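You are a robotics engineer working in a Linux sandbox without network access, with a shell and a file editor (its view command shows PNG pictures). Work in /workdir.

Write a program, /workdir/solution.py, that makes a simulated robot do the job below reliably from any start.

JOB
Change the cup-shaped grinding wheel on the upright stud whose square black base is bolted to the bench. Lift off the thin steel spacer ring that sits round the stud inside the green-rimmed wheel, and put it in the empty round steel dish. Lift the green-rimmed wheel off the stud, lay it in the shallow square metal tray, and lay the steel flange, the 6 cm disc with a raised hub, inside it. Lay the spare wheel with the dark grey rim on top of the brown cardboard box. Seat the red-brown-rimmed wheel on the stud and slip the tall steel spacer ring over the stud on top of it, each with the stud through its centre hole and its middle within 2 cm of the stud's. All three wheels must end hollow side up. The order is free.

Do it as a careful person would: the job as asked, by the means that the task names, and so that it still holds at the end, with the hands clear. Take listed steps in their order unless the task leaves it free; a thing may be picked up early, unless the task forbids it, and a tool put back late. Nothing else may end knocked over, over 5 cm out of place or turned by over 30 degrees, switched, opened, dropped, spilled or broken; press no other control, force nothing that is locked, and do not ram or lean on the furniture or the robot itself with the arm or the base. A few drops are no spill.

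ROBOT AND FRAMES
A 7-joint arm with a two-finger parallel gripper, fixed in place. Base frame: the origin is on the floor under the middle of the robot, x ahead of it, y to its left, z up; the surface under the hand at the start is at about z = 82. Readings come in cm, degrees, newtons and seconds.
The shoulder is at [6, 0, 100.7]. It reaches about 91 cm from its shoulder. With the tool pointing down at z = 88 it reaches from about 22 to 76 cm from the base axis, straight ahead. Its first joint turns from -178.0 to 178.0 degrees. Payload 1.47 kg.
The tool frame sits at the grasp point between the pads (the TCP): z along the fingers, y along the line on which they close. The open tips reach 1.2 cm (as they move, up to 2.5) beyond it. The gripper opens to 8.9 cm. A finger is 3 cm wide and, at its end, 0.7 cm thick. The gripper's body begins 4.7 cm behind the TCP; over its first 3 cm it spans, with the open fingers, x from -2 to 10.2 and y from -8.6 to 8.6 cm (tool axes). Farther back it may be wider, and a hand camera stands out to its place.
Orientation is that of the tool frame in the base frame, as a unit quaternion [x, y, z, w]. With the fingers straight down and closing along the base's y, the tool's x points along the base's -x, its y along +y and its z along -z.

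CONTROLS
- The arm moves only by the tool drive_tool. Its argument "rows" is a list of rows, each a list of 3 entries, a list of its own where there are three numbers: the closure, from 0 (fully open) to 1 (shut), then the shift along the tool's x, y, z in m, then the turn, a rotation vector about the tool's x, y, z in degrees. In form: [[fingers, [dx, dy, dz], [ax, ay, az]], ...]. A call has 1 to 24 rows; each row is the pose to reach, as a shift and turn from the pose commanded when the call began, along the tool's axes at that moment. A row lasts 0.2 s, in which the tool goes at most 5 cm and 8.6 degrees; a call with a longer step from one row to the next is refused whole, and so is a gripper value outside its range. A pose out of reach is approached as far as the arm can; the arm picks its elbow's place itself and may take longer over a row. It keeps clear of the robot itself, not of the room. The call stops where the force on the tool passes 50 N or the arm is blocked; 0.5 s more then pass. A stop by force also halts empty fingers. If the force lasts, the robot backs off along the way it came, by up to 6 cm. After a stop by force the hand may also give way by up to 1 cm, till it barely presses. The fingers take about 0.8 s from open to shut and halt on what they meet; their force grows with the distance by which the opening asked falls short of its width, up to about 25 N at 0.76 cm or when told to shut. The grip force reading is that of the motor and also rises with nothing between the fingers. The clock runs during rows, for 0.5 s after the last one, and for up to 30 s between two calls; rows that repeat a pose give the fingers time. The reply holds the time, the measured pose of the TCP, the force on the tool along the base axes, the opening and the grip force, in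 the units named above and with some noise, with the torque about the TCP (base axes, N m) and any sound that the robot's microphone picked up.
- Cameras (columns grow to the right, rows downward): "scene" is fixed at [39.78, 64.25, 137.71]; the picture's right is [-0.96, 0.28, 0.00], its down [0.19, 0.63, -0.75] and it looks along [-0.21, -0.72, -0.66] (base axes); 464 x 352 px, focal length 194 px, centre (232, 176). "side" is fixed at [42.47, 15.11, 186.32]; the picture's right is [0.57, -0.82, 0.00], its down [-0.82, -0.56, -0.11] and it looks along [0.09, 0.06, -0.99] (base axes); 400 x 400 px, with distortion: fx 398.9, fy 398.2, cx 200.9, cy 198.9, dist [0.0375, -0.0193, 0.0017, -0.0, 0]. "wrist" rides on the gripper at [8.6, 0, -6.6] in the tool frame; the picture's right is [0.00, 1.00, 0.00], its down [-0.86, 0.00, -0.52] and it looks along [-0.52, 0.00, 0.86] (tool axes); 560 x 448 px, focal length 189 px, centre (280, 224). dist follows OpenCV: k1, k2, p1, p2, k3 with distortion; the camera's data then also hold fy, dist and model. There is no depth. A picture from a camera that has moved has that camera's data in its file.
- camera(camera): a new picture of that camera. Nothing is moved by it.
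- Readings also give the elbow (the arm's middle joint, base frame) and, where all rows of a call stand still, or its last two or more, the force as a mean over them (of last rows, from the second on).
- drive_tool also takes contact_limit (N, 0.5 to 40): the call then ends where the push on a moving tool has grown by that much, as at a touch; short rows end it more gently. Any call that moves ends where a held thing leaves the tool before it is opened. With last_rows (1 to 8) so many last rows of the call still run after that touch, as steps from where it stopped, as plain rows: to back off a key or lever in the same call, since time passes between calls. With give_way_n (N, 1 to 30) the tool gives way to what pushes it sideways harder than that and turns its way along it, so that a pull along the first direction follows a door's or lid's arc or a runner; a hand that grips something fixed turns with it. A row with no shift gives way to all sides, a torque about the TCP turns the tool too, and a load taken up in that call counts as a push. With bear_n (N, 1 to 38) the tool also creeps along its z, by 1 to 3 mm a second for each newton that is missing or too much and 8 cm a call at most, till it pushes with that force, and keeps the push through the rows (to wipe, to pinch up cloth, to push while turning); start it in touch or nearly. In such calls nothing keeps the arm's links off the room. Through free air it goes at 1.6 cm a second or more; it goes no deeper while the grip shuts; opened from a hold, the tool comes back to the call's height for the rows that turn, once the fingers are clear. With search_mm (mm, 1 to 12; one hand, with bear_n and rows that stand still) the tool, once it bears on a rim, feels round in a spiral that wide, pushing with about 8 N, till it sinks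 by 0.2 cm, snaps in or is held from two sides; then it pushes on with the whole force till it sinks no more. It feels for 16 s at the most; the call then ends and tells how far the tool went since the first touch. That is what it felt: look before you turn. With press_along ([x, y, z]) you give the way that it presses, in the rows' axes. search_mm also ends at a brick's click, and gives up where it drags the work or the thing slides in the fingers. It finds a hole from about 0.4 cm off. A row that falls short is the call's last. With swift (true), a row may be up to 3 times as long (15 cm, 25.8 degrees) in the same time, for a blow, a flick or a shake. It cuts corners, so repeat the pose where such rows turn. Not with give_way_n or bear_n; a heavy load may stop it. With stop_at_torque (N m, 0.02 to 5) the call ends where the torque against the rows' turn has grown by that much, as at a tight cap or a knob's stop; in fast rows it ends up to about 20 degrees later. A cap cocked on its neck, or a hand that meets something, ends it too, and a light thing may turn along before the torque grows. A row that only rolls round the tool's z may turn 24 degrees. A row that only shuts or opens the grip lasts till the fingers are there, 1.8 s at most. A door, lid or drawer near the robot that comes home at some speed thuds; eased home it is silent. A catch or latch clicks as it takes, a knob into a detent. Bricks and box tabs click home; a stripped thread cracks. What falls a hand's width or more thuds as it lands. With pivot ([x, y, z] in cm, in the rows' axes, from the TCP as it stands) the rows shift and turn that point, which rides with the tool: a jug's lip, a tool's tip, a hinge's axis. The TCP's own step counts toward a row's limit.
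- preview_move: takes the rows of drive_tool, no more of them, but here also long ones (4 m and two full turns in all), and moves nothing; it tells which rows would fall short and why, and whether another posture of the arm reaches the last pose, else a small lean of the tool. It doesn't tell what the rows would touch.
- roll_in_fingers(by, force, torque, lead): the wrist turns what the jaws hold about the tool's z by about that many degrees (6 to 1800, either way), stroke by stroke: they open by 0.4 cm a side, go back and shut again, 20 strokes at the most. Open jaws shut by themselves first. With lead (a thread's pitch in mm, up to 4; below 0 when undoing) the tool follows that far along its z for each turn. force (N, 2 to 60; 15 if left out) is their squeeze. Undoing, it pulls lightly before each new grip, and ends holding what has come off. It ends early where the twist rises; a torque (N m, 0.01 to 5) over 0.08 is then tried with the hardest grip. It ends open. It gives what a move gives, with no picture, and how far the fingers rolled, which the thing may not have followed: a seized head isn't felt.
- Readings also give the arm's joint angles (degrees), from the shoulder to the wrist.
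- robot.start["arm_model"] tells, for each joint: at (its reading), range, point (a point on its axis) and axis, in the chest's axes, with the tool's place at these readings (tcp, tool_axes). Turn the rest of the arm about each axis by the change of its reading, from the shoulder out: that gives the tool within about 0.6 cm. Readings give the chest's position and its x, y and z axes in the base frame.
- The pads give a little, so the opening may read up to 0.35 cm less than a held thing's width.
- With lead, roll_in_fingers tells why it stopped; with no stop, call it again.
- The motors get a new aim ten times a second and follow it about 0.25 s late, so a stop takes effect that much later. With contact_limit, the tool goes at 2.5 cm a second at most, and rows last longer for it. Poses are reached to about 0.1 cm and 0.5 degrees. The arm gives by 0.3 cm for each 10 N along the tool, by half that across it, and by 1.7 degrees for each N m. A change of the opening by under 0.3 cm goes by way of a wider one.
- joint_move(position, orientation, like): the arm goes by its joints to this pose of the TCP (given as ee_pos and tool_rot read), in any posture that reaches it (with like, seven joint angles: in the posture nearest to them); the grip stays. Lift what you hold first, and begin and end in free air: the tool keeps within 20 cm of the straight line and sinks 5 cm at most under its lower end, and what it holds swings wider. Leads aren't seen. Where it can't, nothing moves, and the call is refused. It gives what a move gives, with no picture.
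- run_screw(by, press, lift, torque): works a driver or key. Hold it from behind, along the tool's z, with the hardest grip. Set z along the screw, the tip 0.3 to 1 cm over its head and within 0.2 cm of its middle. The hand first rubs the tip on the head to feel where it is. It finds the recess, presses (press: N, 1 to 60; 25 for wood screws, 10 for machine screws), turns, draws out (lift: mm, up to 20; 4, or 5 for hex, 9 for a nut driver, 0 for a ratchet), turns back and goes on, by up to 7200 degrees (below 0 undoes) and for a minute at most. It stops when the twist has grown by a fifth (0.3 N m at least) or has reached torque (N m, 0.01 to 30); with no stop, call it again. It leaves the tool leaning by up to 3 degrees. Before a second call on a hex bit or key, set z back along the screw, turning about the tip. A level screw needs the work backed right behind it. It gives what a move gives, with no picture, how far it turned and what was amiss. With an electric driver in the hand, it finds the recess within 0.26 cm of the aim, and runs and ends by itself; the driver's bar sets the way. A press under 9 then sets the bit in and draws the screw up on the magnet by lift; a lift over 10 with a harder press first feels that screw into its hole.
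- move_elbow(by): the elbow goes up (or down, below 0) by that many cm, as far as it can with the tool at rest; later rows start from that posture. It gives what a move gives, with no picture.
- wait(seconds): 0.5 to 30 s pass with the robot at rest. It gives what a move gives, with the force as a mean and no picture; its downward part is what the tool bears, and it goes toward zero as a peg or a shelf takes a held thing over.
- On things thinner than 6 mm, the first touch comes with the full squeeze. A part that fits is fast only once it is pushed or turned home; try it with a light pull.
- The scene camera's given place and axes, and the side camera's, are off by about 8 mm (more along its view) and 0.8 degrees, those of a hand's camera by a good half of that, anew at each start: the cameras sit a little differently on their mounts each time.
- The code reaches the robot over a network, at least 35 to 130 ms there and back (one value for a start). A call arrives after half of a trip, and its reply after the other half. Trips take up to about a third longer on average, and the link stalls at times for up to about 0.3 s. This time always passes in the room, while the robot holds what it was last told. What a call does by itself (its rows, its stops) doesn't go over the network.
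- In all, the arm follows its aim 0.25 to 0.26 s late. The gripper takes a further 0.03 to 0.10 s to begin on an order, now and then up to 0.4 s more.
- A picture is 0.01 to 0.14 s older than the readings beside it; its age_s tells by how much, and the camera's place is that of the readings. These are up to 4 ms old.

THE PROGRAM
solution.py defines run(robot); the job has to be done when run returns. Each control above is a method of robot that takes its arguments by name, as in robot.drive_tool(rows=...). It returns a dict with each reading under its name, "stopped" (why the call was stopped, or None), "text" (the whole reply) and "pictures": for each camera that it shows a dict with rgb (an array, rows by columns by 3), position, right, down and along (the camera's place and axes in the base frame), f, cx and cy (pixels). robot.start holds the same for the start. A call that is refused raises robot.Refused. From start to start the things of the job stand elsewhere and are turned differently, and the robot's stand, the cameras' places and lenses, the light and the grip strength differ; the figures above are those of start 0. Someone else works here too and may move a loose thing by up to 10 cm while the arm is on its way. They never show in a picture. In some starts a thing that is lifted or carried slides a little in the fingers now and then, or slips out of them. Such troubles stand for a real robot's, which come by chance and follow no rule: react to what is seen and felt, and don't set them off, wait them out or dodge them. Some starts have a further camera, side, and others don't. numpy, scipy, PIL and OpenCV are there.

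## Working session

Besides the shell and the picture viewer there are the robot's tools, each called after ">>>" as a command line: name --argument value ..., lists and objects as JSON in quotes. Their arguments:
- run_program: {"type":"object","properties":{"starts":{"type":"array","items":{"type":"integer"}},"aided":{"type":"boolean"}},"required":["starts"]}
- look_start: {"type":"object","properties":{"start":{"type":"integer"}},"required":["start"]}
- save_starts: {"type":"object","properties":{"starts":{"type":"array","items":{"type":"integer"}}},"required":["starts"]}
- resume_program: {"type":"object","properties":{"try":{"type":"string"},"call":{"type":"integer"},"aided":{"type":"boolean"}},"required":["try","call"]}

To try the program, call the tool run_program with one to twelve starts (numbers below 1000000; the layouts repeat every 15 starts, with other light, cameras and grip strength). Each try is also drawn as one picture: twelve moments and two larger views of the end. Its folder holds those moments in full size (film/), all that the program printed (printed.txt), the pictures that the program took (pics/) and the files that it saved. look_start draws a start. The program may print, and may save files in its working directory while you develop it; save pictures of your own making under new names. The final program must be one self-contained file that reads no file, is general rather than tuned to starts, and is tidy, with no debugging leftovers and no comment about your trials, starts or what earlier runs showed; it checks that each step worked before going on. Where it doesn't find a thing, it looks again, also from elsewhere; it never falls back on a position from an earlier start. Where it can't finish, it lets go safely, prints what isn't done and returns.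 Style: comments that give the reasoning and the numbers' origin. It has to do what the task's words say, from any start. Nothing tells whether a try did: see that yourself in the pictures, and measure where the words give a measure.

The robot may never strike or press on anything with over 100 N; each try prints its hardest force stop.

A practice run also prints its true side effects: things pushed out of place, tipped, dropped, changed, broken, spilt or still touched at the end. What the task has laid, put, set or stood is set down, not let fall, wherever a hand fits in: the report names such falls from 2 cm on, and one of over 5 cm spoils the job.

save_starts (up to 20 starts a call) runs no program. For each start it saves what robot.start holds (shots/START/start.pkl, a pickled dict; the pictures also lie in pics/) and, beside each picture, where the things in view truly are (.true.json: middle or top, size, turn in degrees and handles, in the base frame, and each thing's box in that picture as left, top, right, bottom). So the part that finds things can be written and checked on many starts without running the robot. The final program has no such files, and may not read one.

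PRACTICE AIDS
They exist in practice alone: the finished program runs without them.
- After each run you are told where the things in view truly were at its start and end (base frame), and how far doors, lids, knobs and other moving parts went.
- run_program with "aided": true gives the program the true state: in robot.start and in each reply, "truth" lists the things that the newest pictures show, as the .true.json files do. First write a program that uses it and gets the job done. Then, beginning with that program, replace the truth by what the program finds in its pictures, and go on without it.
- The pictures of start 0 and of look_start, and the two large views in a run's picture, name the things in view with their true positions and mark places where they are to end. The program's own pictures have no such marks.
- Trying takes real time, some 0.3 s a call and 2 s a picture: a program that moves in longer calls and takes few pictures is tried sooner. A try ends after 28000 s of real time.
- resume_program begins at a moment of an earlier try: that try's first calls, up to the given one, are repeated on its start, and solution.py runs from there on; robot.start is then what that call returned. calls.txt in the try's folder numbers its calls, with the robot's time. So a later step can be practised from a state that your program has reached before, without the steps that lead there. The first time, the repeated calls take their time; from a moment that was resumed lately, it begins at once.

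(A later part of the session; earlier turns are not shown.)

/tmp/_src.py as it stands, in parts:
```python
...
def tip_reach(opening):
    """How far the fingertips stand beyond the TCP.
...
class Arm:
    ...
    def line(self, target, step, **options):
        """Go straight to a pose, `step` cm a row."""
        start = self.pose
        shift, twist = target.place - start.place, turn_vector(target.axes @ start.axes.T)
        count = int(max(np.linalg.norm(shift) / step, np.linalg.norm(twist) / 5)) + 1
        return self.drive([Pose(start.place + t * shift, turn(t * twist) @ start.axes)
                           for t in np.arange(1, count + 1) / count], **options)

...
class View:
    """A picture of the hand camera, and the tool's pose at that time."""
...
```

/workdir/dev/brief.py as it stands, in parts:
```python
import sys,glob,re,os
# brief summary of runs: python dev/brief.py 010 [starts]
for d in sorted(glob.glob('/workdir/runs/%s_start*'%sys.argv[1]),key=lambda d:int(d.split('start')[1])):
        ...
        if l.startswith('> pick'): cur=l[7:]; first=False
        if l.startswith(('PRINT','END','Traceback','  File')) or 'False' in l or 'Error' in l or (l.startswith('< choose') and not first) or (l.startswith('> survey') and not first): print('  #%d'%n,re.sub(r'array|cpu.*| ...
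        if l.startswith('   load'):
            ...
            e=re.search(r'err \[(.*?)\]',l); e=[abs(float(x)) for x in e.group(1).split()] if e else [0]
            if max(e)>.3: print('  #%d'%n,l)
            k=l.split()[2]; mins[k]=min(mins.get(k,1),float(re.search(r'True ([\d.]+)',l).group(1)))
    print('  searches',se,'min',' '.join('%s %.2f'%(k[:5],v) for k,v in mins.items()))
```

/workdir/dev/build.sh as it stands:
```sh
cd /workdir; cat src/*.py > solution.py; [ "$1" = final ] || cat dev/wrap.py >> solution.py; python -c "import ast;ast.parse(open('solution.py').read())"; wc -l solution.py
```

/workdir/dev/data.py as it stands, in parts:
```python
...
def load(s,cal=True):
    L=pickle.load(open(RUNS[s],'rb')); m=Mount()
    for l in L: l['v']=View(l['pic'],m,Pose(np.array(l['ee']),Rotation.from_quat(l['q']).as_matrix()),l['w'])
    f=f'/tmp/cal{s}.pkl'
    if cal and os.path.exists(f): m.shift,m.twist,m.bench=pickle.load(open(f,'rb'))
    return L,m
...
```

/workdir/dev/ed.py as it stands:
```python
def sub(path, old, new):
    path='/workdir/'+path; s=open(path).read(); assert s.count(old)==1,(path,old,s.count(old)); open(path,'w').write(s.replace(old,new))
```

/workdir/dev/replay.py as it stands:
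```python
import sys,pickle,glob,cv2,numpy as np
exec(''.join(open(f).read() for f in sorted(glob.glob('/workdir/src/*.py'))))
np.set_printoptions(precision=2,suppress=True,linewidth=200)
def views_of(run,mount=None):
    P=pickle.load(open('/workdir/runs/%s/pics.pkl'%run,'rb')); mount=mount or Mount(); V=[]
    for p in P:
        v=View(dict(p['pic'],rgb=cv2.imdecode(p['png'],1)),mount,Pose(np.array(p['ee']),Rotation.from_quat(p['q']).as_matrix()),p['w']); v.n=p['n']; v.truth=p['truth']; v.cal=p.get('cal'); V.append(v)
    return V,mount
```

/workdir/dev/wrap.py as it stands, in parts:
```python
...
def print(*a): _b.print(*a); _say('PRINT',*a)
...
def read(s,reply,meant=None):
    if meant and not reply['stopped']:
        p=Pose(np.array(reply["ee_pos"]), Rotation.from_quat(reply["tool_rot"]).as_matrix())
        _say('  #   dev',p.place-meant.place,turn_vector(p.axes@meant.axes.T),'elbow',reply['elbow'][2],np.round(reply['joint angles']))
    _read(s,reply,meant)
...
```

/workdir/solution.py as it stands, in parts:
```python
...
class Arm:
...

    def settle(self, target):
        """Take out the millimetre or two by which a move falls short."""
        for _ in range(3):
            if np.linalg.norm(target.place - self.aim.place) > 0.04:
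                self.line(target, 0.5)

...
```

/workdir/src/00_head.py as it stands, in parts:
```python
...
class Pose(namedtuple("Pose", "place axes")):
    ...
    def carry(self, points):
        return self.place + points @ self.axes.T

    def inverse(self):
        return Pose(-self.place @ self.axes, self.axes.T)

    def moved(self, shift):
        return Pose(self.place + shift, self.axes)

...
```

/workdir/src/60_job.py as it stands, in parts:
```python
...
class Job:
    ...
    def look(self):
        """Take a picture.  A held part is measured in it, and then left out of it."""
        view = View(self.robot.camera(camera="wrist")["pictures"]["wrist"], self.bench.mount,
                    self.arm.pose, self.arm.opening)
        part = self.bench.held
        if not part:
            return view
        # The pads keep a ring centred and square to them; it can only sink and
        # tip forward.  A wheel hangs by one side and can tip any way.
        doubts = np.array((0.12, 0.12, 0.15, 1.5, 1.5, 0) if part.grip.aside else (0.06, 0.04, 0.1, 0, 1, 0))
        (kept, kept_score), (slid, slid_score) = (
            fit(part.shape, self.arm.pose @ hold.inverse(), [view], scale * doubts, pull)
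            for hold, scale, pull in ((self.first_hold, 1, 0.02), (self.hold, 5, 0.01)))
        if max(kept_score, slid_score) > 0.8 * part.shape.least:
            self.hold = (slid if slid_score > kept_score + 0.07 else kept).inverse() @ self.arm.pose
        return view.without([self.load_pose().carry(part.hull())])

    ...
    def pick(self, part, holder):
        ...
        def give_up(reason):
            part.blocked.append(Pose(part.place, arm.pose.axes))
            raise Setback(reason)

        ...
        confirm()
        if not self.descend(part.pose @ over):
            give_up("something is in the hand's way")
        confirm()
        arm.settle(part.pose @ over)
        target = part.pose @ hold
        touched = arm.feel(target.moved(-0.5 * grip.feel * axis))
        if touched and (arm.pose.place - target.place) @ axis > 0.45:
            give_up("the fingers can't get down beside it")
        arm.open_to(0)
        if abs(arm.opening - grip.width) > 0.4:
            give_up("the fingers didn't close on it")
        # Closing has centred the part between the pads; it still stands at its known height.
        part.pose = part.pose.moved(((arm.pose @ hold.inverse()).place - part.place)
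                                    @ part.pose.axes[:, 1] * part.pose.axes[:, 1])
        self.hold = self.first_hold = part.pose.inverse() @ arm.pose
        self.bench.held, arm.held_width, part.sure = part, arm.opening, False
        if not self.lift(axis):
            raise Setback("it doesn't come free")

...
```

View /workdir/v/a.png

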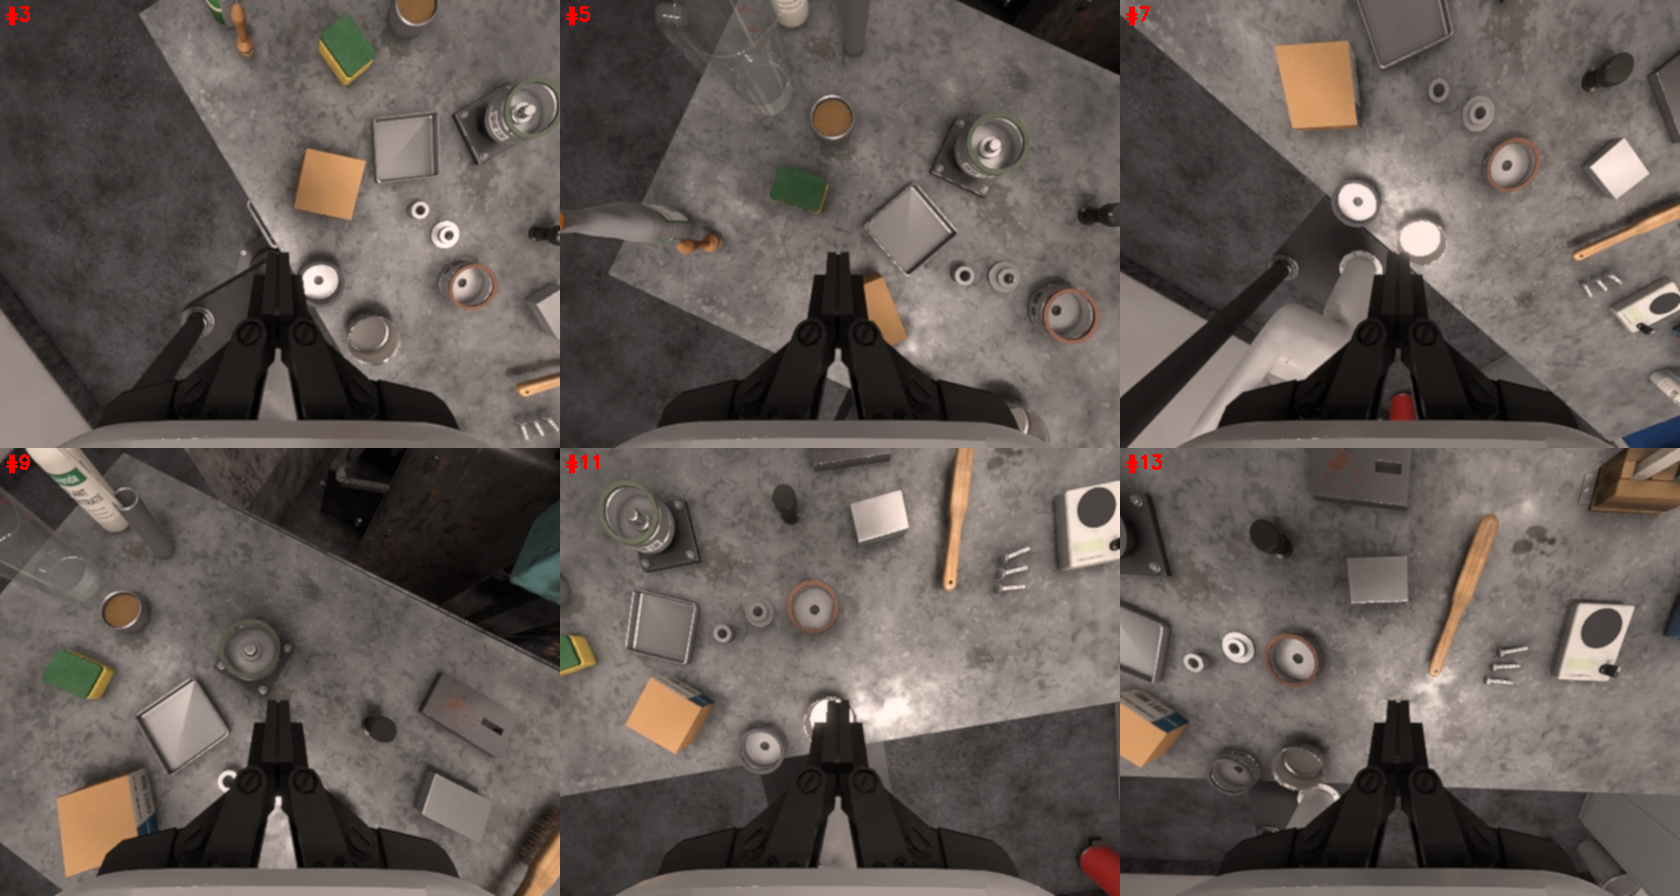

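```bash
cd /workdir/dev && python - <<'EOF'
import pickle,glob
for f in sorted(glob.glob('/workdir/runs/01[01]_*/pics.pkl')):
    p=pickle.load(open(f,'rb'))
    print(f.split('/')[3],{k:v for k,v in p[0]['pic'].items() if k not in('position','right','down','along')},[q['pic'].get('age_s') for q in p[:9]])
EOF
```

```text
010_start1 {'f': 189.4, 'cx': 280.0, 'cy': 224.0, 'age_s': 0.115} [0.115, 0.124, 0.132, 0.128, 0.12, 0.118, 0.121, 0.12, 0.129]
010_start11 {'f': 189.4, 'cx': 280.0, 'cy': 224.0, 'age_s': 0.048} [0.048, 0.055, 0.036, 0.04, 0.045, 0.036, 0.026, 0.052, 0.027]
010_start4 {'f': 189.4, 'cx': 280.0, 'cy': 224.0, 'age_s': 0.071} [0.071, 0.096, 0.1, 0.097, 0.084, 0.083, 0.103, 0.09, 0.087]
010_start9 {'f': 189.4, 'cx': 280.0, 'cy': 224.0, 'age_s': 0.021} [0.021, 0.041, 0.021, 0.033, 0.037, 0.04, 0.018, 0.047, 0.03]
011_start0 {'f': 189.4, 'cx': 280.0, 'cy': 224.0, 'age_s': 0.043} [0.043, 0.029, 0.036, 0.022, 0.034, 0.024, 0.052, 0.028, 0.034]
011_start10 {'f': 189.4, 'cx': 280.0, 'cy': 224.0, 'age_s': 0.033} [0.033, 0.033, 0.025, 0.036, 0.051, 0.025, 0.04, 0.039, 0.028]
011_start11 {'f': 189.4, 'cx': 280.0, 'cy': 224.0, 'age_s': 0.032} [0.032, 0.025, 0.053, 0.035, 0.051, 0.034, 0.038, 0.056, 0.027]
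011_start12 {'f': 189.4, 'cx': 280.0, 'cy': 224.0, 'age_s': 0.113} [0.113, 0.107, 0.093, 0.11, 0.106, 0.111, 0.113, 0.099, 0.09]
011_start13 {'f': 189.4, 'cx': 280.0, 'cy': 224.0, 'age_s': 0.129} [0.129, 0.118, 0.131, 0.105, 0.106, 0.105, 0.11, 0.103, 0.115]
011_start14 {'f': 189.4, 'cx': 280.0, 'cy': 224.0, 'age_s': 0.022} [0.022, 0.021, 0.04, 0.036, 0.038, 0.023, 0.022, 0.044, 0.028]
011_start3 {'f': 189.4, 'cx': 280.0, 'cy': 224.0, 'age_s': 0.098} [0.098, 0.105, 0.083, 0.095, 0.08, 0.084, 0.079, 0.103, 0.091]
011_start5 {'f': 189.4, 'cx': 280.0, 'cy': 224.0, 'age_s': 0.047} [0.047, 0.038, 0.02, 0.031, 0.029, 0.028, 0.044, 0.024, 0.021]
011_start6 {'f': 189.4, 'cx': 280.0, 'cy': 224.0, 'age_s': 0.036} [0.036, 0.033, 0.043, 0.029, 0.033, 0.026, 0.04, 0.02, 0.033]
011_start7 {'f': 189.4, 'cx': 280.0, 'cy': 224.0, 'age_s': 0.031} [0.031, 0.043, 0.044, 0.039, 0.036, 0.037, 0.022, 0.024, 0.041]
011_start8 {'f': 189.4, 'cx': 280.0, 'cy': 224.0, 'age_s': 0.114} [0.114, 0.084, 0.09, 0.095, 0.085, 0.099, 0.104, 0.116, 0.116]
```

```bash
cd /workdir/dev && cat > c2.py <<'EOF'
from replay import *
for run in sys.argv[1:]:
    V,m=views_of(run)
    d=np.array([v.tool.inverse().carry(v.given_place) for v in V]); d-=np.median(d,0)
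    print(run,np.linalg.norm(d,axis=1)[:14])
EOF
python c2.py 011_start8 011_start7 011_start12 011_start13; for s in 8 7 12 13; do sed -n '2,5p' ../runs/011_start$s/calls.txt | tr '\n' ' '; echo; done
```

```text
011_start8 [0.05 0.07 0.02 0.07 0.04 0.11 0.1  0.03 0.13 0.06 0.02 0.16 0.13 0.17]
011_start7 [0.02 0.   0.03 0.07 0.07 0.03 0.07 0.03 0.02 0.02 0.03 0.12 0.03 0.05]
011_start12 [0.12 0.05 0.03 0.09 0.07 0.06 0.12 0.05 0.12 0.01 0.03 0.1  0.04 0.03]
011_start13 [0.05 0.04 0.06 0.07 0.1  0.05 0.1  0.06 0.07 0.03 0.06 0.09 0.08 0.05]
2 5.7 s drive_tool 3 5.7 s camera 4 8.3 s drive_tool 5 8.3 s camera 
2 6.5 s drive_tool 3 10.5 s drive_tool 4 10.6 s camera 5 13.2 s drive_tool 
2 6.4 s drive_tool 3 10.5 s drive_tool 4 10.6 s camera 5 13.1 s drive_tool 
2 6.7 s drive_tool 3 10.7 s drive_tool 4 10.8 s camera 5 13.2 s drive_tool 
```

```bash
cd /workdir && python - <<'EOF'
import sys; sys.path.insert(0,'/workdir/dev')
from ed import sub
sub('src/20_hand.py','''    def settle(self, target):''','''    def rest(self):
        """The arm sways by a millimetre when a move returns, and a picture may be 0.14 s old."""
        self.read(self.robot.wait(seconds=0.6), self.aim)

    def settle(self, target):''')
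sub('src/60_job.py','''        view = View(self.robot.camera(''','''        self.arm.rest()
        view = View(self.robot.camera(''')
sub('src/60_job.py','''            give_up("the fingers can't get down beside it")
''','''            give_up("the fingers can't get down beside it")
        if touched:
            # The tips swing out a little as they shut, and must not dig in.
            arm.line(arm.aim.moved((tip_reach(grip.width) - tip_reach(grip.opening) + 0.08) * axis), 0.5)
''')
sub('dev/brief.py',"if l.startswith(('PRINT','END','Traceback','  File'))","if 'All six' in l: continue\n        if l.startswith(('PRINT','Traceback','  File'))")
sub('dev/brief.py',"print('  searches',se,'min',' '.join('%s %.2f'%(k[:5],v) for k,v in mins.items()))","print('  searches',' '.join(x[0] for x in se),'min',' '.join('%s %.2f'%(k[:5],v) for k,v in mins.items() if v<.52), 'maxerr %.2f'%mx)")
sub('dev/brief.py',"maxF=0","mx=0")
sub('dev/brief.py',"            if max(e)>.3: print('  #%d'%n,l)","            mx=max(mx,max(e))\n            if max(e)>.3: print('  #%d'%n,l)")
EOF
sh dev/build.sh
```

```text
1245 solution.py
```

>>> run_program --starts '[8,15,16,17,18,19]' --aided true

```text
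start 8: the program ran to its end; ended at 441 s after 267 calls; force stops 0; side effects: none; picture: runs/012_start8/film.png
truly, at the start (base frame, cm): spacer ring middle [71.0, 25.0, 87.3], turned -90.0 degrees; steel parts dish middle [27.7, -1.6, 84.1], turned 170.0 degrees; cup wheel middle [71.0, 25.0, 87.6], turned -90.0 degrees; weighing tray middle [53.3, 29.8, 82.9], turned 66.0 degrees; wheel flange middle [52.8, 9.2, 82.8], turned 110.0 degrees; cup wheel middle [24.1, 14.3, 83.6], turned 86.0 degrees; wheel box middle [35.3, 31.4, 84.2], turned 48.0 degrees; cup wheel middle [51.2, -2.3, 83.6], turned -174.0 degrees; mounting stud seat top [71.0, 25.0, 86.0], turned -90.0 degrees; spacer ring middle [49.7, 17.2, 83.0], turned 94.0 degrees
truly, at the end (base frame, cm): spacer ring middle [27.7, -1.8, 83.8], turned -52.0 degrees; steel parts dish middle [27.7, -1.6, 84.1], turned 170.0 degrees; cup wheel middle [53.1, 30.2, 84.0], turned -67.0 degrees; weighing tray middle [53.3, 29.8, 82.9], turned 66.0 degrees; wheel flange middle [53.1, 30.2, 84.1], turned 131.0 degrees; cup wheel middle [35.5, 31.4, 88.1], turned 81.0 degrees; wheel box middle [35.3, 31.4, 84.2], turned 48.0 degrees; cup wheel middle [71.0, 25.0, 87.6], turned -155.0 degrees; mounting stud seat top [71.0, 25.0, 86.0], turned -90.0 degrees; spacer ring middle [71.0, 25.0, 87.9], turned 111.0 degrees; left bench drawer middle [37.3, 31.0, 70.9], slid to 0.0 (shut 0.0, open 36.0); sponge middle [51.2, 52.0, 83.6]; felt dauber middle [35.0, 63.0, 86.2], turned -90.0 degrees
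truly, parts that move: left bench drawer slides from 0 (shut) to 360 (open) mm: 0 at the start, 0 to 0 on the way, 0 at the end; near grinder main switch turns from 0 (shut) to 90 (open) degrees: 0 at the start, 0 to 0 on the way, 0 at the end; near grinder lamp switch turns from 0 (shut) to 60 (open) degrees: 0 at the start, 0 to 0 on the way, 0 at the end; near grinder emergency stop slides from 0 (shut) to 7 (open) mm: 0 at the start, 0 to 0 on the way, 0 at the end
red-brown-rimmed wheel: the arm was stopped on its way
All six parts were seen in their places.

start 15: the program ran to its end; ended at 376 s after 250 calls; force stops 0; side effects: none; picture: runs/012_start15/film.png
truly, at the start (base frame, cm): spacer ring middle [71.0, 25.0, 87.3], turned -90.0 degrees; steel parts dish middle [29.0, 8.4, 84.1], turned 153.0 degrees; cup wheel middle [71.0, 25.0, 87.6], turned -90.0 degrees; weighing tray middle [44.3, 36.7, 82.9], turned 171.0 degrees; wheel flange middle [35.6, 24.4, 82.8], turned 103.0 degrees; cup wheel middle [23.8, 25.0, 83.6], turned -90.0 degrees; wheel box middle [25.5, 40.3, 84.2], turned -108.0 degrees; cup wheel middle [47.7, 14.7, 83.6], turned -178.0 degrees; mounting stud seat top [71.0, 25.0, 86.0], turned -90.0 degrees; spacer ring middle [57.3, 41.8, 83.0], turned -57.0 degrees; left bench drawer middle [37.3, 31.0, 70.9], slid to 0.0 (shut 0.0, open 36.0); sponge middle [44.3, 52.0, 83.6]
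truly, at the end (base frame, cm): spacer ring middle [28.8, 8.4, 83.8], turned -91.0 degrees; steel parts dish middle [29.0, 8.4, 84.1], turned 153.0 degrees; cup wheel middle [44.2, 36.9, 84.0], turned -40.0 degrees; weighing tray middle [44.3, 36.7, 82.9], turned 171.0 degrees; wheel flange middle [44.1, 36.9, 84.1], turned 115.0 degrees; cup wheel middle [25.5, 40.3, 88.1], turned -81.0 degrees; wheel box middle [25.5, 40.3, 84.2], turned -108.0 degrees; cup wheel middle [71.0, 25.0, 87.6], turned 156.0 degrees; mounting stud seat top [71.0, 25.0, 86.0], turned -90.0 degrees; spacer ring middle [71.0, 25.0, 87.9], turned -62.0 degrees; sponge middle [44.3, 52.0, 83.6]; left bench drawer middle [37.3, 31.0, 70.9], slid to 0.0 (shut 0.0, open 36.0); felt dauber middle [35.0, 63.0, 86.2], turned -90.0 degrees; degreaser bottle middle [35.0, 72.8, 93.2], turned -90.0 degrees; degreaser bottle trigger middle [35.0, 75.9, 100.0], turned to -0.0 degrees (shut 0.0, open 20.0)
truly, parts that move: left bench drawer slides from 0 (shut) to 360 (open) mm: 0 at the start, 0 to 0 on the way, 0 at the end; degreaser bottle trigger turns from 0 (shut) to 20 (open) degrees: -0 at the start, -0 to -0 on the way, -0 at the end; near grinder main switch turns from 0 (shut) to 90 (open) degrees: 0 at the start, 0 to 0 on the way, 0 at the end; near grinder start button slides from 0 (shut) to 4 (open) mm: -0 at the start, -0 to -0 on the way, -0 at the end; near grinder stop button slides from 0 (shut) to 4 (open) mm: -0 at the start, -0 to -0 on the way, -0 at the end
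flange: it isn't to be seen where it was
All six parts were seen in their places.

start 16: the program ran to its end; ended at 327 s after 224 calls; force stops 0; side effects: none; picture: runs/012_start16/film.png
truly, at the start (base frame, cm): spacer ring middle [71.0, 25.0, 87.3], turned -90.0 degrees; steel parts dish middle [33.5, -5.6, 84.1], turned -140.0 degrees; cup wheel middle [71.0, 25.0, 87.6], turned -90.0 degrees; weighing tray middle [31.5, 27.5, 82.9], turned 76.0 degrees; wheel flange middle [43.4, 10.2, 82.8], turned 76.0 degrees; cup wheel middle [26.8, 12.9, 83.6], turned -85.0 degrees; wheel box middle [40.8, 47.6, 84.2], turned 67.0 degrees; cup wheel middle [57.6, -8.5, 83.6], turned -172.0 degrees; mounting stud seat top [71.0, 25.0, 86.0], turned -90.0 degrees; spacer ring middle [65.4, 5.8, 83.0], turned -164.0 degrees; sponge middle [53.5, 45.1, 83.6]; left bench drawer middle [37.3, 31.0, 70.9], slid to 0.0 (shut 0.0, open 36.0)
truly, at the end (base frame, cm): spacer ring middle [33.5, -5.6, 83.8], turned -122.0 degrees; steel parts dish middle [33.5, -5.6, 84.1], turned -140.0 degrees; cup wheel middle [31.7, 27.4, 84.0], turned -94.0 degrees; weighing tray middle [31.5, 27.5, 82.9], turned 76.0 degrees; wheel flange middle [31.8, 27.3, 84.1], turned 107.0 degrees; cup wheel middle [40.9, 47.7, 88.1], turned -95.0 degrees; wheel box middle [40.8, 47.6, 84.2], turned 67.0 degrees; cup wheel middle [71.0, 25.0, 87.6], turned -112.0 degrees; mounting stud seat top [71.0, 25.0, 86.0], turned -90.0 degrees; spacer ring middle [71.0, 25.0, 87.9], turned -145.0 degrees; sponge middle [53.5, 45.1, 83.6]; felt dauber middle [35.0, 63.0, 86.2], turned -90.0 degrees; degreaser bottle middle [35.0, 72.8, 93.2], turned -90.0 degrees; left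 bench drawer middle [37.3, 31.0, 70.9], slid to 0.0 (shut 0.0, open 36.0); oil pad tin middle [68.0, 45.1, 83.5], turned -90.0 degrees; measuring jug middle [68.0, 61.1, 89.2], turned 110.0 degrees
truly, parts that move: left bench drawer slides from 0 (shut) to 360 (open) mm: 0 at the start, 0 to 0 on the way, 0 at the end; near grinder main switch turns from 0 (shut) to 90 (open) degrees: 0 at the start, 0 to 0 on the way, 0 at the end; near grinder lamp switch turns from 0 (shut) to 60 (open) degrees: 0 at the start, 0 to 0 on the way, 0 at the end; near grinder emergency stop slides from 0 (shut) to 7 (open) mm: 0 at the start, 0 to 0 on the way, 0 at the end
All six parts were seen in their places.

start 17: the program ran to its end; ended at 651 s after 409 calls; force stops 1, the hardest at 53 N; side effects: wheel flange was let fall 5 cm into its place; picture: runs/012_start17/film.png
truly, at the start (base frame, cm): spacer ring middle [71.0, 25.0, 87.3], turned -90.0 degrees; steel parts dish middle [43.2, 14.6, 84.1], turned 93.0 degrees; cup wheel middle [71.0, 25.0, 87.6], turned -90.0 degrees; weighing tray middle [55.0, 41.6, 82.9], turned -90.0 degrees; wheel flange middle [53.3, 26.6, 82.8], turned 113.0 degrees; cup wheel middle [24.9, 21.0, 83.6], turned -19.0 degrees; wheel box middle [30.0, 50.5, 84.2], turned 36.0 degrees; cup wheel middle [63.9, -1.3, 83.6], turned -92.0 degrees; mounting stud seat top [71.0, 25.0, 86.0], turned -90.0 degrees; spacer ring middle [68.7, 36.8, 83.0], turned 98.0 degrees
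truly, at the end (base frame, cm): spacer ring middle [43.1, 14.6, 83.8], turned -74.0 degrees; steel parts dish middle [43.2, 14.6, 84.1], turned 93.0 degrees; cup wheel middle [55.2, 41.4, 84.0], turned -102.0 degrees; weighing tray middle [55.0, 41.6, 82.9], turned -90.0 degrees; wheel flange middle [56.4, 20.2, 85.0], turned 25.0 degrees; cup wheel middle [30.0, 50.5, 88.1], turned 18.0 degrees; wheel box middle [30.0, 50.5, 84.2], turned 36.0 degrees; cup wheel middle [71.0, 25.0, 87.6], turned -16.0 degrees; mounting stud seat top [71.0, 25.0, 86.0], turned -90.0 degrees; spacer ring middle [71.0, 25.0, 87.9], turned 81.0 degrees; felt dauber middle [35.0, 63.0, 86.2], turned -90.0 degrees; degreaser bottle middle [35.0, 72.8, 93.2], turned -90.0 degrees; sponge middle [53.5, 54.6, 83.6]; left bench drawer middle [37.3, 31.0, 70.9], slid to 0.0 (shut 0.0, open 36.0)
truly, parts that move: left bench drawer slides from 0 (shut) to 360 (open) mm: 0 at the start, 0 to 0 on the way, 0 at the end; near grinder main switch turns from 0 (shut) to 90 (open) degrees: 0 at the start, 0 to 0 on the way, 0 at the end; near grinder lamp switch turns from 0 (shut) to 60 (open) degrees: 0 at the start, 0 to 0 on the way, 0 at the end; near grinder emergency stop slides from 0 (shut) to 7 (open) mm: 0 at the start, 0 to 0 on the way, 0 at the end; near grinder start button slides from 0 (shut) to 4 (open) mm: -0 at the start, -0 to -0 on the way, -0 at the end; near grinder stop button slides from 0 (shut) to 4 (open) mm: -0 at the start, -0 to -0 on the way, -0 at the end
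thin ring: it slipped out of the fingers
flange: it slipped out of the fingers
flange: it slipped out of the fingers
flange: the flange is nowhere to be seen
red-brown-rimmed wheel: it slipped out of the fingers
tall ring: the fingers didn't close on it
tall ring: the arm was stopped on its way
grey-rimmed wheel: it isn't to be seen where it was
Not done: flange to the green-rimmed wheel (not found: flange)

start 18: the program ran to its end; ended at 362 s after 249 calls; force stops 0; side effects: none; picture: runs/012_start18/film.png
truly, at the start (base frame, cm): spacer ring middle [74.9, 25.5, 87.3], turned -45.0 degrees; steel parts dish middle [77.4, -17.2, 84.1], turned -103.0 degrees; cup wheel middle [74.9, 25.5, 87.6], turned -45.0 degrees; weighing tray middle [53.6, 20.4, 82.9], turned 84.0 degrees; wheel flange middle [64.6, 10.7, 82.8], turned -166.0 degrees; cup wheel middle [52.6, -12.0, 83.6], turned -167.0 degrees; wheel box middle [32.2, 7.1, 84.2], turned 166.0 degrees; cup wheel middle [77.0, 5.8, 83.6], turned -120.0 degrees; mounting stud seat top [74.9, 25.5, 86.0], turned -45.0 degrees; spacer ring middle [65.2, 40.2, 83.0], turned -44.0 degrees; felt dauber middle [22.6, 26.9, 86.2], turned -45.0 degrees; degreaser bottle trigger middle [13.5, 36.0, 100.0], turned to -0.0 degrees (shut 0.0, open 20.0); degreaser bottle middle [15.6, 33.8, 93.2], turned -45.0 degrees; sponge middle [46.2, 34.9, 83.6]
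truly, at the end (base frame, cm): spacer ring middle [77.3, -16.9, 83.8], turned -79.0 degrees; steel parts dish middle [77.4, -17.2, 84.1], turned -103.0 degrees; cup wheel middle [53.7, 20.1, 84.0], turned -85.0 degrees; weighing tray middle [53.6, 20.4, 82.9], turned 84.0 degrees; wheel flange middle [53.8, 20.2, 84.1], turned -154.0 degrees; cup wheel middle [32.2, 7.1, 88.1], turned -137.0 degrees; wheel box middle [32.2, 7.1, 84.2], turned 166.0 degrees; cup wheel middle [74.9, 25.5, 87.6], turned -74.0 degrees; mounting stud seat top [74.9, 25.5, 86.0], turned -45.0 degrees; spacer ring middle [74.9, 25.5, 87.9], turned -56.0 degrees; felt dauber middle [22.6, 26.9, 86.2], turned -45.0 degrees; degreaser bottle middle [15.6, 33.8, 93.2], turned -45.0 degrees; degreaser bottle trigger middle [13.5, 36.0, 100.0], turned to -0.0 degrees (shut 0.0, open 20.0); left bench drawer middle [46.8, 5.9, 70.9], slid to 0.0 (shut 0.0, open 36.0); sponge middle [46.2, 34.9, 83.6]
truly, parts that move: degreaser bottle trigger turns from 0 (shut) to 20 (open) degrees: -0 at the start, -0 to -0 on the way, -0 at the end; near grinder start button slides from 0 (shut) to 4 (open) mm: -0 at the start, -0 to -0 on the way, -0 at the end; near grinder main switch turns from 0 (shut) to 90 (open) degrees: 0 at the start, 0 to 0 on the way, 0 at the end; near grinder stop button slides from 0 (shut) to 4 (open) mm: -0 at the start, -0 to -0 on the way, -0 at the end; left bench drawer slides from 0 (shut) to 360 (open) mm: 0 at the start, 0 to 0 on the way, 0 at the end
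tall ring: it isn't to be seen where it was
All six parts were seen in their places.

start 19: the program ran to its end; ended at 370 s after 243 calls; force stops 0; side effects: none; picture: runs/012_start19/film.png
truly, at the start (base frame, cm): spacer ring middle [71.0, 25.0, 87.3], turned -90.0 degrees; steel parts dish middle [42.2, -14.2, 84.1], turned -57.0 degrees; cup wheel middle [71.0, 25.0, 87.6], turned -90.0 degrees; weighing tray middle [57.0, 35.7, 82.9], turned -9.0 degrees; wheel flange middle [43.8, 23.3, 82.8], turned 130.0 degrees; cup wheel middle [24.7, 21.3, 83.6], turned -105.0 degrees; wheel box middle [32.0, 45.3, 84.2], turned -86.0 degrees; cup wheel middle [60.9, 14.0, 83.6], turned 168.0 degrees; mounting stud seat top [71.0, 25.0, 86.0], turned -90.0 degrees; spacer ring middle [47.4, 2.8, 83.0], turned 147.0 degrees
truly, at the end (base frame, cm): spacer ring middle [42.0, -14.1, 83.8], turned -132.0 degrees; steel parts dish middle [42.2, -14.2, 84.1], turned -57.0 degrees; cup wheel middle [57.1, 35.6, 84.0], turned -103.0 degrees; weighing tray middle [57.0, 35.7, 82.9], turned -9.0 degrees; wheel flange middle [57.2, 35.7, 84.1], turned 134.0 degrees; cup wheel middle [32.1, 45.2, 88.1], turned -94.0 degrees; wheel box middle [32.0, 45.3, 84.2], turned -86.0 degrees; cup wheel middle [71.0, 25.0, 87.6], turned -173.0 degrees; mounting stud seat top [71.0, 25.0, 86.0], turned -90.0 degrees; spacer ring middle [71.0, 25.0, 87.9], turned 127.0 degrees; felt dauber middle [35.0, 63.0, 86.2], turned -90.0 degrees; sponge middle [49.9, 52.0, 83.6]; left bench drawer middle [37.3, 31.0, 70.9], slid to 0.0 (shut 0.0, open 36.0); degreaser bottle middle [35.0, 72.8, 93.2], turned -90.0 degrees; oil pad tin middle [64.4, 52.0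, 83.5], turned -90.0 degrees
truly, parts that move: left bench drawer slides from 0 (shut) to 360 (open) mm: 0 at the start, 0 to 0 on the way, 0 at the end; near grinder main switch turns from 0 (shut) to 90 (open) degrees: 0 at the start, 0 to 0 on the way, 0 at the end; near grinder lamp switch turns from 0 (shut) to 60 (open) degrees: 0 at the start, 0 to 0 on the way, 0 at the end; near grinder emergency stop slides from 0 (shut) to 7 (open) mm: 0 at the start, 0 to 0 on the way, 0 at the end
red-brown-rimmed wheel: it slipped out of the fingers
All six parts were seen in their places.
```

```bash
cd /workdir && python dev/brief.py 012 | cut -c1-230
```

```text
== 012_start8
  #148 < check red-brown-rimmed wheel False 0.30 [71.04 25.04 86.01] err [  7.64  -2.16 -10.74] tilt 10 
  #149  red-brown-rimmed wheel: the arm was stopped on its way
  #160 < choose red-brown-rimmed wheel True (([64.23, 34.26, 83.08]), ([-11.63,   8.55,   0.  ]), 'err [ 0.08 -0.01 -0.12] tilt 14') | [(0.7, [64.2, 34.3, 83
  #239 grey-rimmed load 0.78 0.78 slid [ 0.11 -0.08 -0.39] [-0.81  0.57 -0.  ] err [0.05 0.   0.01] tilt 1
  #243 grey-rimmed load 0.78 0.78 slid [ 0.1  -0.1  -0.34] [-0.6   0.77  0.  ] err [ 0.02  0.   -0.04] tilt 0
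  searches r r r t min thin 0.50 dish 0.51 maxerr 0.25
== 012_start15
  #94 < check flange False 0.08 [35.35 24.03 81.99] err [ 1.45  7.03 -0.01] tilt 0 
  #94 < still_there flange False 0.06 
  #94  flange: it isn't to be seen where it was
  #107 < choose flange True (([33.92, 16.92, 81.99]), ([ 0., -0.,  0.]), 'err [ 0.02 -0.08 -0.01] tilt 0') | [(0.72, [33.9, 16.9, 82.0]), (0.68, [33.9, 16.9,
  searches r r min  maxerr 0.15
== 012_start16
  searches r min thin 0.51 maxerr 0.17
== 012_start17
  #43  thin ring: it slipped out of the fingers
  #54 < choose thin ring True (([58.6 , 15.03, 81.98]), ([-0.,  0.,  0.]), 'err [ 0.1  -0.07 -0.02] tilt 0') | [(0.67, [58.6, 15.0, 82.0]), (0.67, [58.6, 15
  #129  flange: it slipped out of the fingers
  #140 < choose flange True (([53.2 , 26.39, 81.98]), ([ 0.,  0., -0.]), 'err [ 0.1  -0.11 -0.02] tilt 0') | [(0.68, [53.2, 26.4, 82.0]), (0.68, [53.2, 26.4,
  #152  flange: it slipped out of the fingers
  #163 < choose flange False (([53.1 , 26.3 , 81.98]), ([-0., -0.,  0.]), 'err [-3.3   6.1  -2.22] tilt 90') | [(0.33, [55.3, 41.3, 81.6]), (0.32, [55.2, 41.0, 82.0]), (0.24, [54.3, 40.6, 83.2]), (0.23, [54.5, 40.3, 83.6]), (0.22,
  #163 > survey
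  #186 < choose flange False (([53.1 , 26.3 , 81.98]), ([-0., -0.,  0.]), 'err [-3.3   6.1  -2.22] tilt 90') | [(0.42, [64.0, -1.5, 81.3]), (0.4, [55.3, 41.4, 81.6]), (0.4, [55.3, 41.4, 81.6]), (0.4, [55.2, 41.2, 82.0]), (0.4, [55
  #186 > survey
  #204 < choose flange False (([53.1 , 26.3 , 81.98]), ([-0., -0.,  0.]), 'err [-3.3   6.1  -2.22] tilt 90') | [(0.42, [63.9, 47.9, 93.1]), (0.42, [64.0, 48.1, 92.9]), (0.41, [24.8, 20.8, 81.3]), (0.4, [25.0, 20.9, 82.0]), (0.35, 
  #204  flange: the flange is nowhere to be seen
  #218  red-brown-rimmed wheel: it slipped out of the fingers
  #230 < choose red-brown-rimmed wheel True (([62.38,  5.29, 81.98]), ([ 0., -0.,  0.]), 'err [ 0.08 -0.01  0.03] tilt 0') | [(0.77, [62.4, 5.3, 82.0]), (0.7
  #274  tall ring: the fingers didn't close on it
   #292 stopped in row 7: the force on the tool passed its limit at 53 N (the 
  #292  tall ring: the arm was stopped on its way
  #298 tall load 0.56 0.58 slid [ 0.09 -0.15 -0.46] [ 0.   -4.35  0.  ] err [-0.   -0.18 -0.29] tilt 8
  #302 tall load 0.64 0.65 slid [ 0.08 -0.15 -0.37] [ 0.   -2.25  0.  ] err [-0.03 -0.17 -0.19] tilt 2
  #315 < choose tall ring True (([57.19, 27.  , 81.98]), ([-0.,  0.,  0.]), 'err [ 0.09 -0.1  -0.02] tilt 0') | [(0.78, [57.2, 27.0, 82.0]), (0.78, [57.2, 27
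  #340 tall load 0.71 0.71 slid [ 0.02 -0.18  0.31] [0.   1.56 0.  ] err [ 0.27 -0.05  0.  ] tilt 0
  #352 < check grey-rimmed wheel False -0.01 [23.91 22.14 81.98] err [-5.29  6.34  0.03] tilt 0 
  #352 < still_there grey-rimmed wheel False -0.04 
  #352  grey-rimmed wheel: it isn't to be seen where it was
  #366 < choose grey-rimmed wheel True (([29.28, 15.71, 81.98]), ([ 0., -0.,  0.]), 'err [ 0.08 -0.09  0.03] tilt 0') | [(0.62, [29.3, 15.7, 82.0]), (0.62, [
  #409  Not done: flange to the green-rimmed wheel (not found: flange)
  searches r t min  maxerr 0.21
== 012_start18
  #160 < check tall ring False 0.10 [64.55 39.86 82.  ] err [-1.15  5.06  0.  ] tilt 0 
  #160 < still_there tall ring False 0.09 
  #160  tall ring: it isn't to be seen where it was
  #172 < choose tall ring True (([65.63, 34.7 , 82.  ]), ([ 0.,  0., -0.]), 'err [-0.07 -0.1   0.  ] tilt 0') | [(0.83, [65.6, 34.7, 82.0]), (0.83, [65.6, 34
  searches r r t min thin 0.49 maxerr 0.20
== 012_start19
  #128  red-brown-rimmed wheel: it slipped out of the fingers
  #139 < choose red-brown-rimmed wheel True (([60.84, 16.13, 82.04]), ([-0., -0.,  0.]), 'err [-0.06  0.03  0.09] tilt 0') | [(0.78, [60.8, 16.1, 82.0]), (0.
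  #153 red-brown-rimmed load 0.75 0.75 slid [ 0.08  0.13 -0.35] [0.36 0.43 0.  ] err [ 0.05  0.05 -0.04] tilt 1
  #158 red-brown-rimmed load 0.79 0.79 slid [ 0.07  0.13 -0.35] [0.51 0.59 0.  ] err [-0.03  0.12 -0.03] tilt 0
  searches r t min  maxerr 0.18
```

View /workdir/runs/012_start17/film.png

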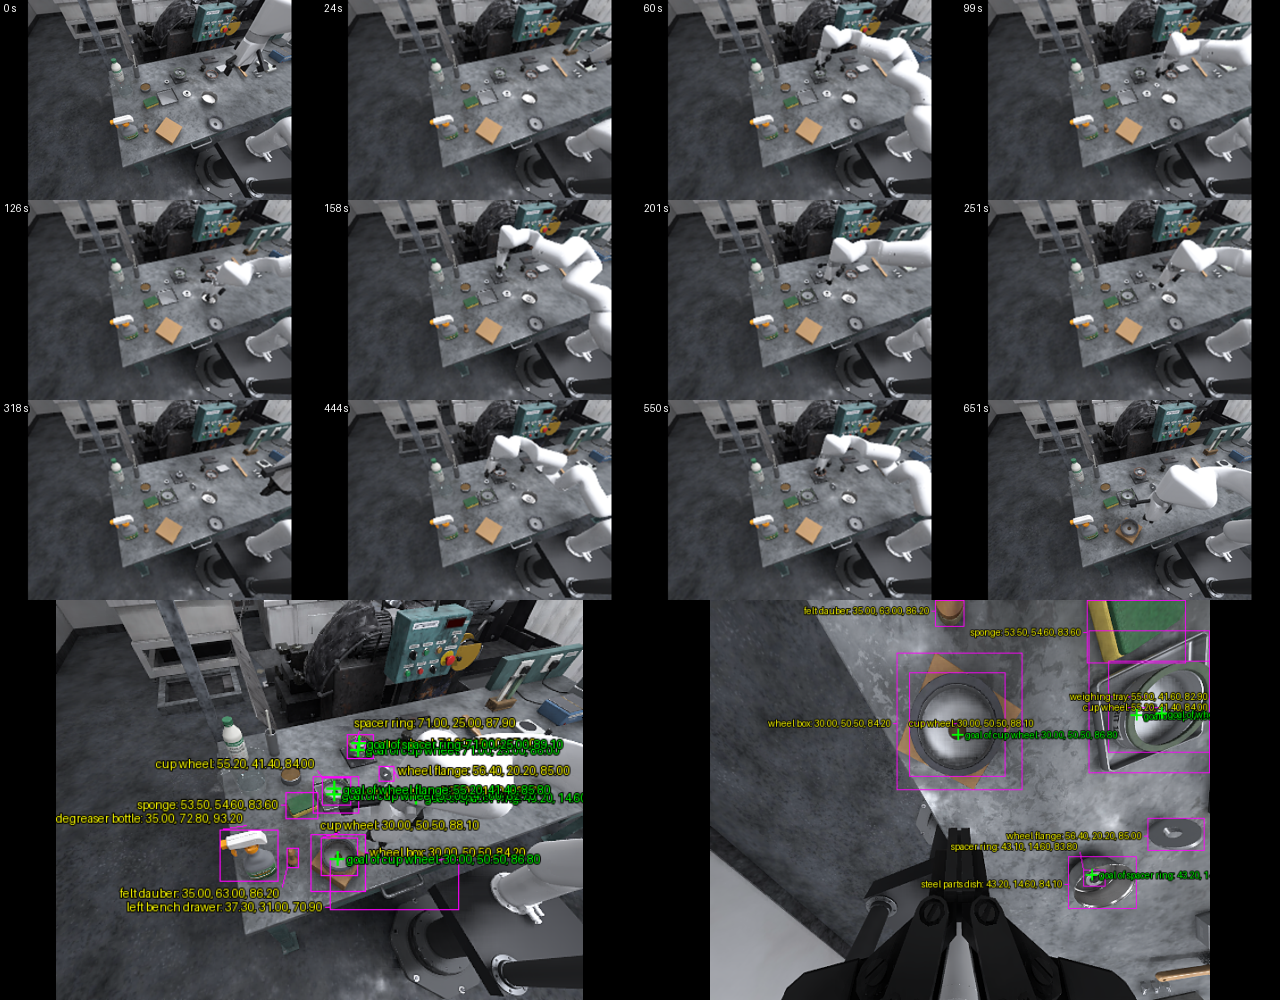

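```bash
cd /workdir && show(){ awk "/#$2 /,/#$3 /" runs/$1/log.txt | grep -v "#   dev\| wait \| pic " | cut -c1-${4:-175}; echo; }; show 012_start17 122 130; show 012_start17 141 154;  show 012_start17 266 293; show 012_start8 134 152
```

```text
< check flange True 0.74 [53.4  26.52 81.98] err [ 0.1  -0.08 -0.02] tilt 0 cpu 0.1
  #124 drive 1  t 192.2 [53.84, 26.73, 86.81] F [-0.1, 0.4, -0.1] w 4.8 
  #125 drive 12 {'contact_limit': 3} t 195.2 [53.85, 26.77, 85.0] F [-0.4, -0.3, 0.8] w 4.8 stopped in row 12: the force on the tool changed by as much as was ask
  #126 drive 1  t 196.1 [53.84, 26.75, 85.2] F [0.5, -0.3, 0.8] w 4.8 
  #127 drive 1  t 197.6 [53.83, 26.81, 85.25] F [0.3, 1.2, 2.7] w 3.77 
  #128 drive 7 {'contact_limit': 20} t 199.6 [53.87, 26.71, 88.51] F [0.3, -0.3, -2.0] w 3.77 
> put flange green-rimmed wheel
  #129 drive 4  t 201.1 [53.91, 26.77, 94.7] F [0.4, 0.0, -1.2] w 0.01 
PRINT flange: it slipped out of the fingers
> free_hand
  #130 drive 1  t 202.1 [53.91, 26.79, 94.69] F [0.5, -0.2, 1.0] w 0.99 

  #141 drive 13  t 222.4 [53.71, 26.63, 93.94] F [0.9, 0.0, -0.5] w 4.78 
< check flange True 0.66 [53.22 26.39 81.98] err [ 0.12 -0.11 -0.02] tilt 0 cpu 0.1
  #144 drive 15 {'contact_limit': 5} t 227.5 [53.71, 26.77, 86.84] F [0.5, 0.3, 0.7] w 4.78 
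< check flange True 0.74 [53.18 26.38 81.98] err [ 0.08 -0.12 -0.02] tilt 0 cpu 0.0
  #147 drive 1  t 229.7 [53.67, 26.68, 86.76] F [1.1, 0.6, -0.2] w 4.77 
  #148 drive 12 {'contact_limit': 3} t 232.8 [53.55, 26.49, 85.03] F [0.1, 0.2, 1.0] w 4.84 stopped in row 12: the force on the tool changed by as much as was ask
  #149 drive 1  t 233.6 [53.6, 26.63, 85.22] F [-0.2, -0.5, 0.0] w 4.84 
  #150 drive 1  t 235.4 [53.59, 26.61, 85.24] F [0.0, -0.9, 0.7] w 3.72 
  #151 drive 7 {'contact_limit': 20} t 237.4 [53.61, 26.66, 88.51] F [-0.9, 0.0, -2.3] w 3.72 
> put flange green-rimmed wheel
  #152 drive 4  t 239.1 [53.5, 26.53, 94.32] F [0.3, -0.8, 0.4] w 0.02 stopped in row 4: the held thing left the tool; the commanded pose is 
PRINT flange: it slipped out of the fingers
> free_hand
  #153 drive 1  t 240.1 [53.5, 26.53, 94.32] F [-0.4, -0.4, 0.3] w 1.01 
  #154 drive 7 {'contact_limit': 20} t 242.2 [53.46, 26.53, 97.57] F [-0.3, 0.0, 0.3] w 1.01 

  #266 drive 17 {'contact_limit': 5} t 427.8 [67.99, 34.74, 93.51] F [1.0, 0.0, 0.4] w 4.99 
< check tall ring True 0.79 [68.83 36.72 81.98] err [ 0.13 -0.08 -0.02] tilt 0 cpu 0.1
  #269 drive 13  t 430.5 [68.09, 34.89, 92.65] F [-0.8, -0.3, 0.0] w 4.99 
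  #270 drive 11  t 431.6 [68.27, 34.92, 92.23] F [-0.4, 0.1, -0.5] w 4.99 
  #271 drive 11  t 433.0 [68.25, 35.16, 90.88] F [-0.2, 0.2, 1.0] w 4.99 
  #272 drive 24 {'contact_limit': 3} t 435.1 [68.38, 35.34, 89.85] F [0.0, 0.1, -0.6] w 4.99 
  #273 drive 6 {'contact_limit': 3} t 436.1 [68.52, 35.39, 88.98] F [-0.7, 0.2, 0.3] w 4.99 
  #274 drive 1  t 437.3 [68.51, 35.39, 88.95] F [0.9, 0.1, 0.5] w 0.0 
PRINT tall ring: the fingers didn't close on it
> free_hand
  #275 drive 1  t 438.3 [68.52, 35.39, 88.96] F [0.1, -0.4, -0.1] w 0.79 
  #276 drive 7 {'contact_limit': 20} t 440.0 [68.33, 35.17, 90.98] F [0.5, -0.2, 0.5] w 0.79 
> pick tall ring red-brown-rimmed wheel
< plan_hold tall ring red-brown-rimmed wheel tilt 12 side 0 turn 30 cpu 0.3
  #277 drive 2  t 441.1 [68.42, 35.1, 91.37] F [-0.1, -0.1, -0.3] w 5.06 
  #278 drive 8  t 442.5 [68.49, 35.56, 92.39] F [0.6, 1.1, -0.4] w 5.06 
  #279 move_ 0 {'by': 30} t 443.5 [68.51, 35.53, 92.41] F [0.7, 0.2, 0.4] w 5.06 
< check tall ring True 0.75 [68.85 36.75 81.98] err [ 0.15 -0.05 -0.02] tilt 0 cpu 0.1
  #282 drive 10 {'contact_limit': 5} t 447.6 [68.59, 36.12, 88.03] F [-0.3, 0.2, -0.2] w 5.06 
< check tall ring True 0.76 [68.85 36.78 81.98] err [ 0.15 -0.02 -0.02] tilt 0 cpu 0.0
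  #285 drive 2  t 450.1 [68.52, 36.24, 87.79] F [0.6, 0.6, 0.4] w 5.06 
  #286 drive 1  t 450.9 [68.59, 36.19, 87.67] F [0.7, 0.6, -0.9] w 5.06 
  #287 drive 1  t 451.9 [68.61, 36.2, 87.57] F [-0.5, -0.5, -0.8] w 5.06 
  #288 drive 13 {'contact_limit': 3} t 455.2 [68.68, 36.4, 85.18] F [1.2, 0.0, -0.5] w 5.06 
  #289 drive 1  t 456.5 [68.67, 36.41, 85.19] F [-0.7, -0.6, -0.5] w 3.56 
  #290 drive 7 {'contact_limit': 20} t 457.5 [68.73, 36.32, 85.78] F [0.6, -0.5, -1.5] w 3.56 
> put tall ring red-brown-rimmed wheel
  #291 drive 5  t 458.4 [68.7, 36.25, 86.61] F [0.5, -0.1, -0.3] w 3.56 
  #292 drive 7  t 460.3 [67.49, 31.73, 92.1] F [-0.2, 0.2, -0.4] w 3.5 stopped in row 7: the force on the tool passed its limit at 53 N (the 
PRINT tall ring: the arm was stopped on its way
> free_hand
  #293 drive 2  t 461.5 [67.59, 31.51, 94.62] F [-0.5, 0.2, -1.0] w 3.5 

  #134 drive 5 {'contact_limit': 5} t 208.9 [70.19, 20.53, 93.28] F [0.2, 0.5, -2.9] w 1.16 
   load 0.77 0.77 slid [ 0.22  0.01 -0.11] [ 0.14  0.74 -0.  ] err [ 0.02  0.02 -0.1 ] tilt 1
< still_there stud True 0.00 cpu 0.1
  #137 drive 1  t 211.0 [70.16, 20.52, 93.22] F [-0.3, 0.1, -2.5] w 1.16 
  #138 drive 21 {'contact_limit': 3} t 212.9 [70.21, 20.53, 92.55] F [-0.4, -0.9, -1.3] w 1.16 stopped in row 6: the force on the tool changed by as much as was aske
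  #139 drive 3 {'bear_n': 8, 'search_mm': 3} t 220.1 [70.02, 20.58, 90.3] F [0.3, 1.6, -2.4] w 1.16 stopped in row 3: it sank and bears again, or is held from two sides; 
  #140 drive 3 {'bear_n': 8, 'search_mm': 3} t 237.7 [69.64, 20.63, 89.59] F [8.0, 9.4, 3.3] w 1.16 
   load 0.66 0.66 slid [ 0.19  0.02 -0.08] [-0.15  2.45  0.  ] err [ 0.03  0.11 -0.11] tilt 3
< still_there stud True 0.00 cpu 0.1
< set_down stud (np.True_, array([-0.05,  0.12,  0.04])) cpu 0.6
> let_go
  #143 drive 1  t 241.0 [69.62, 20.64, 89.6] F [-0.3, 0.4, 0.6] w 2.01 
  #144 drive 7 {'contact_limit': 20} t 242.9 [69.45, 20.18, 91.96] F [2.8, 6.0, -2.9] w 2.12 
> verify red-brown-rimmed wheel stud
  #145 drive 2  t 243.9 [69.5, 19.48, 94.22] F [0.8, -1.9, -2.6] w 1.13 
  #146 drive 7  t 245.9 [64.2, 22.76, 102.19] F [0.0, 0.3, -2.5] w 1.13 
< check red-brown-rimmed wheel False 0.30 [71.04 25.04 86.01] err [  7.64  -2.16 -10.74] tilt 10 cpu 0.1
> seek red-brown-rimmed wheel
> seek_nearby red-brown-rimmed wheel
  #149 drive 12  t 249.9 [60.6, 31.92, 97.54] F [-0.9, 0.9, -0.6] w 0.02 stopped in row 11: the held thing left the tool; the commanded pose is
PRINT red-brown-rimmed wheel: the arm was stopped on its way
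> free_hand
  #150 drive 1  t 250.8 [60.81, 31.59, 97.7] F [-0.6, -0.2, 0.0] w 1.01 
  #151 drive 7 {'contact_limit': 20} t 252.8 [60.78, 31.53, 101.03] F [0.5, -1.5, 0.2] w 1.01 
> seek red-brown-rimmed wheel
> seek_nearby red-brown-rimmed wheel
  #152 drive 3  t 254.1 [59.95, 34.0, 96.22] F [0.4, 0.3, -0.4] w 0.0 
```

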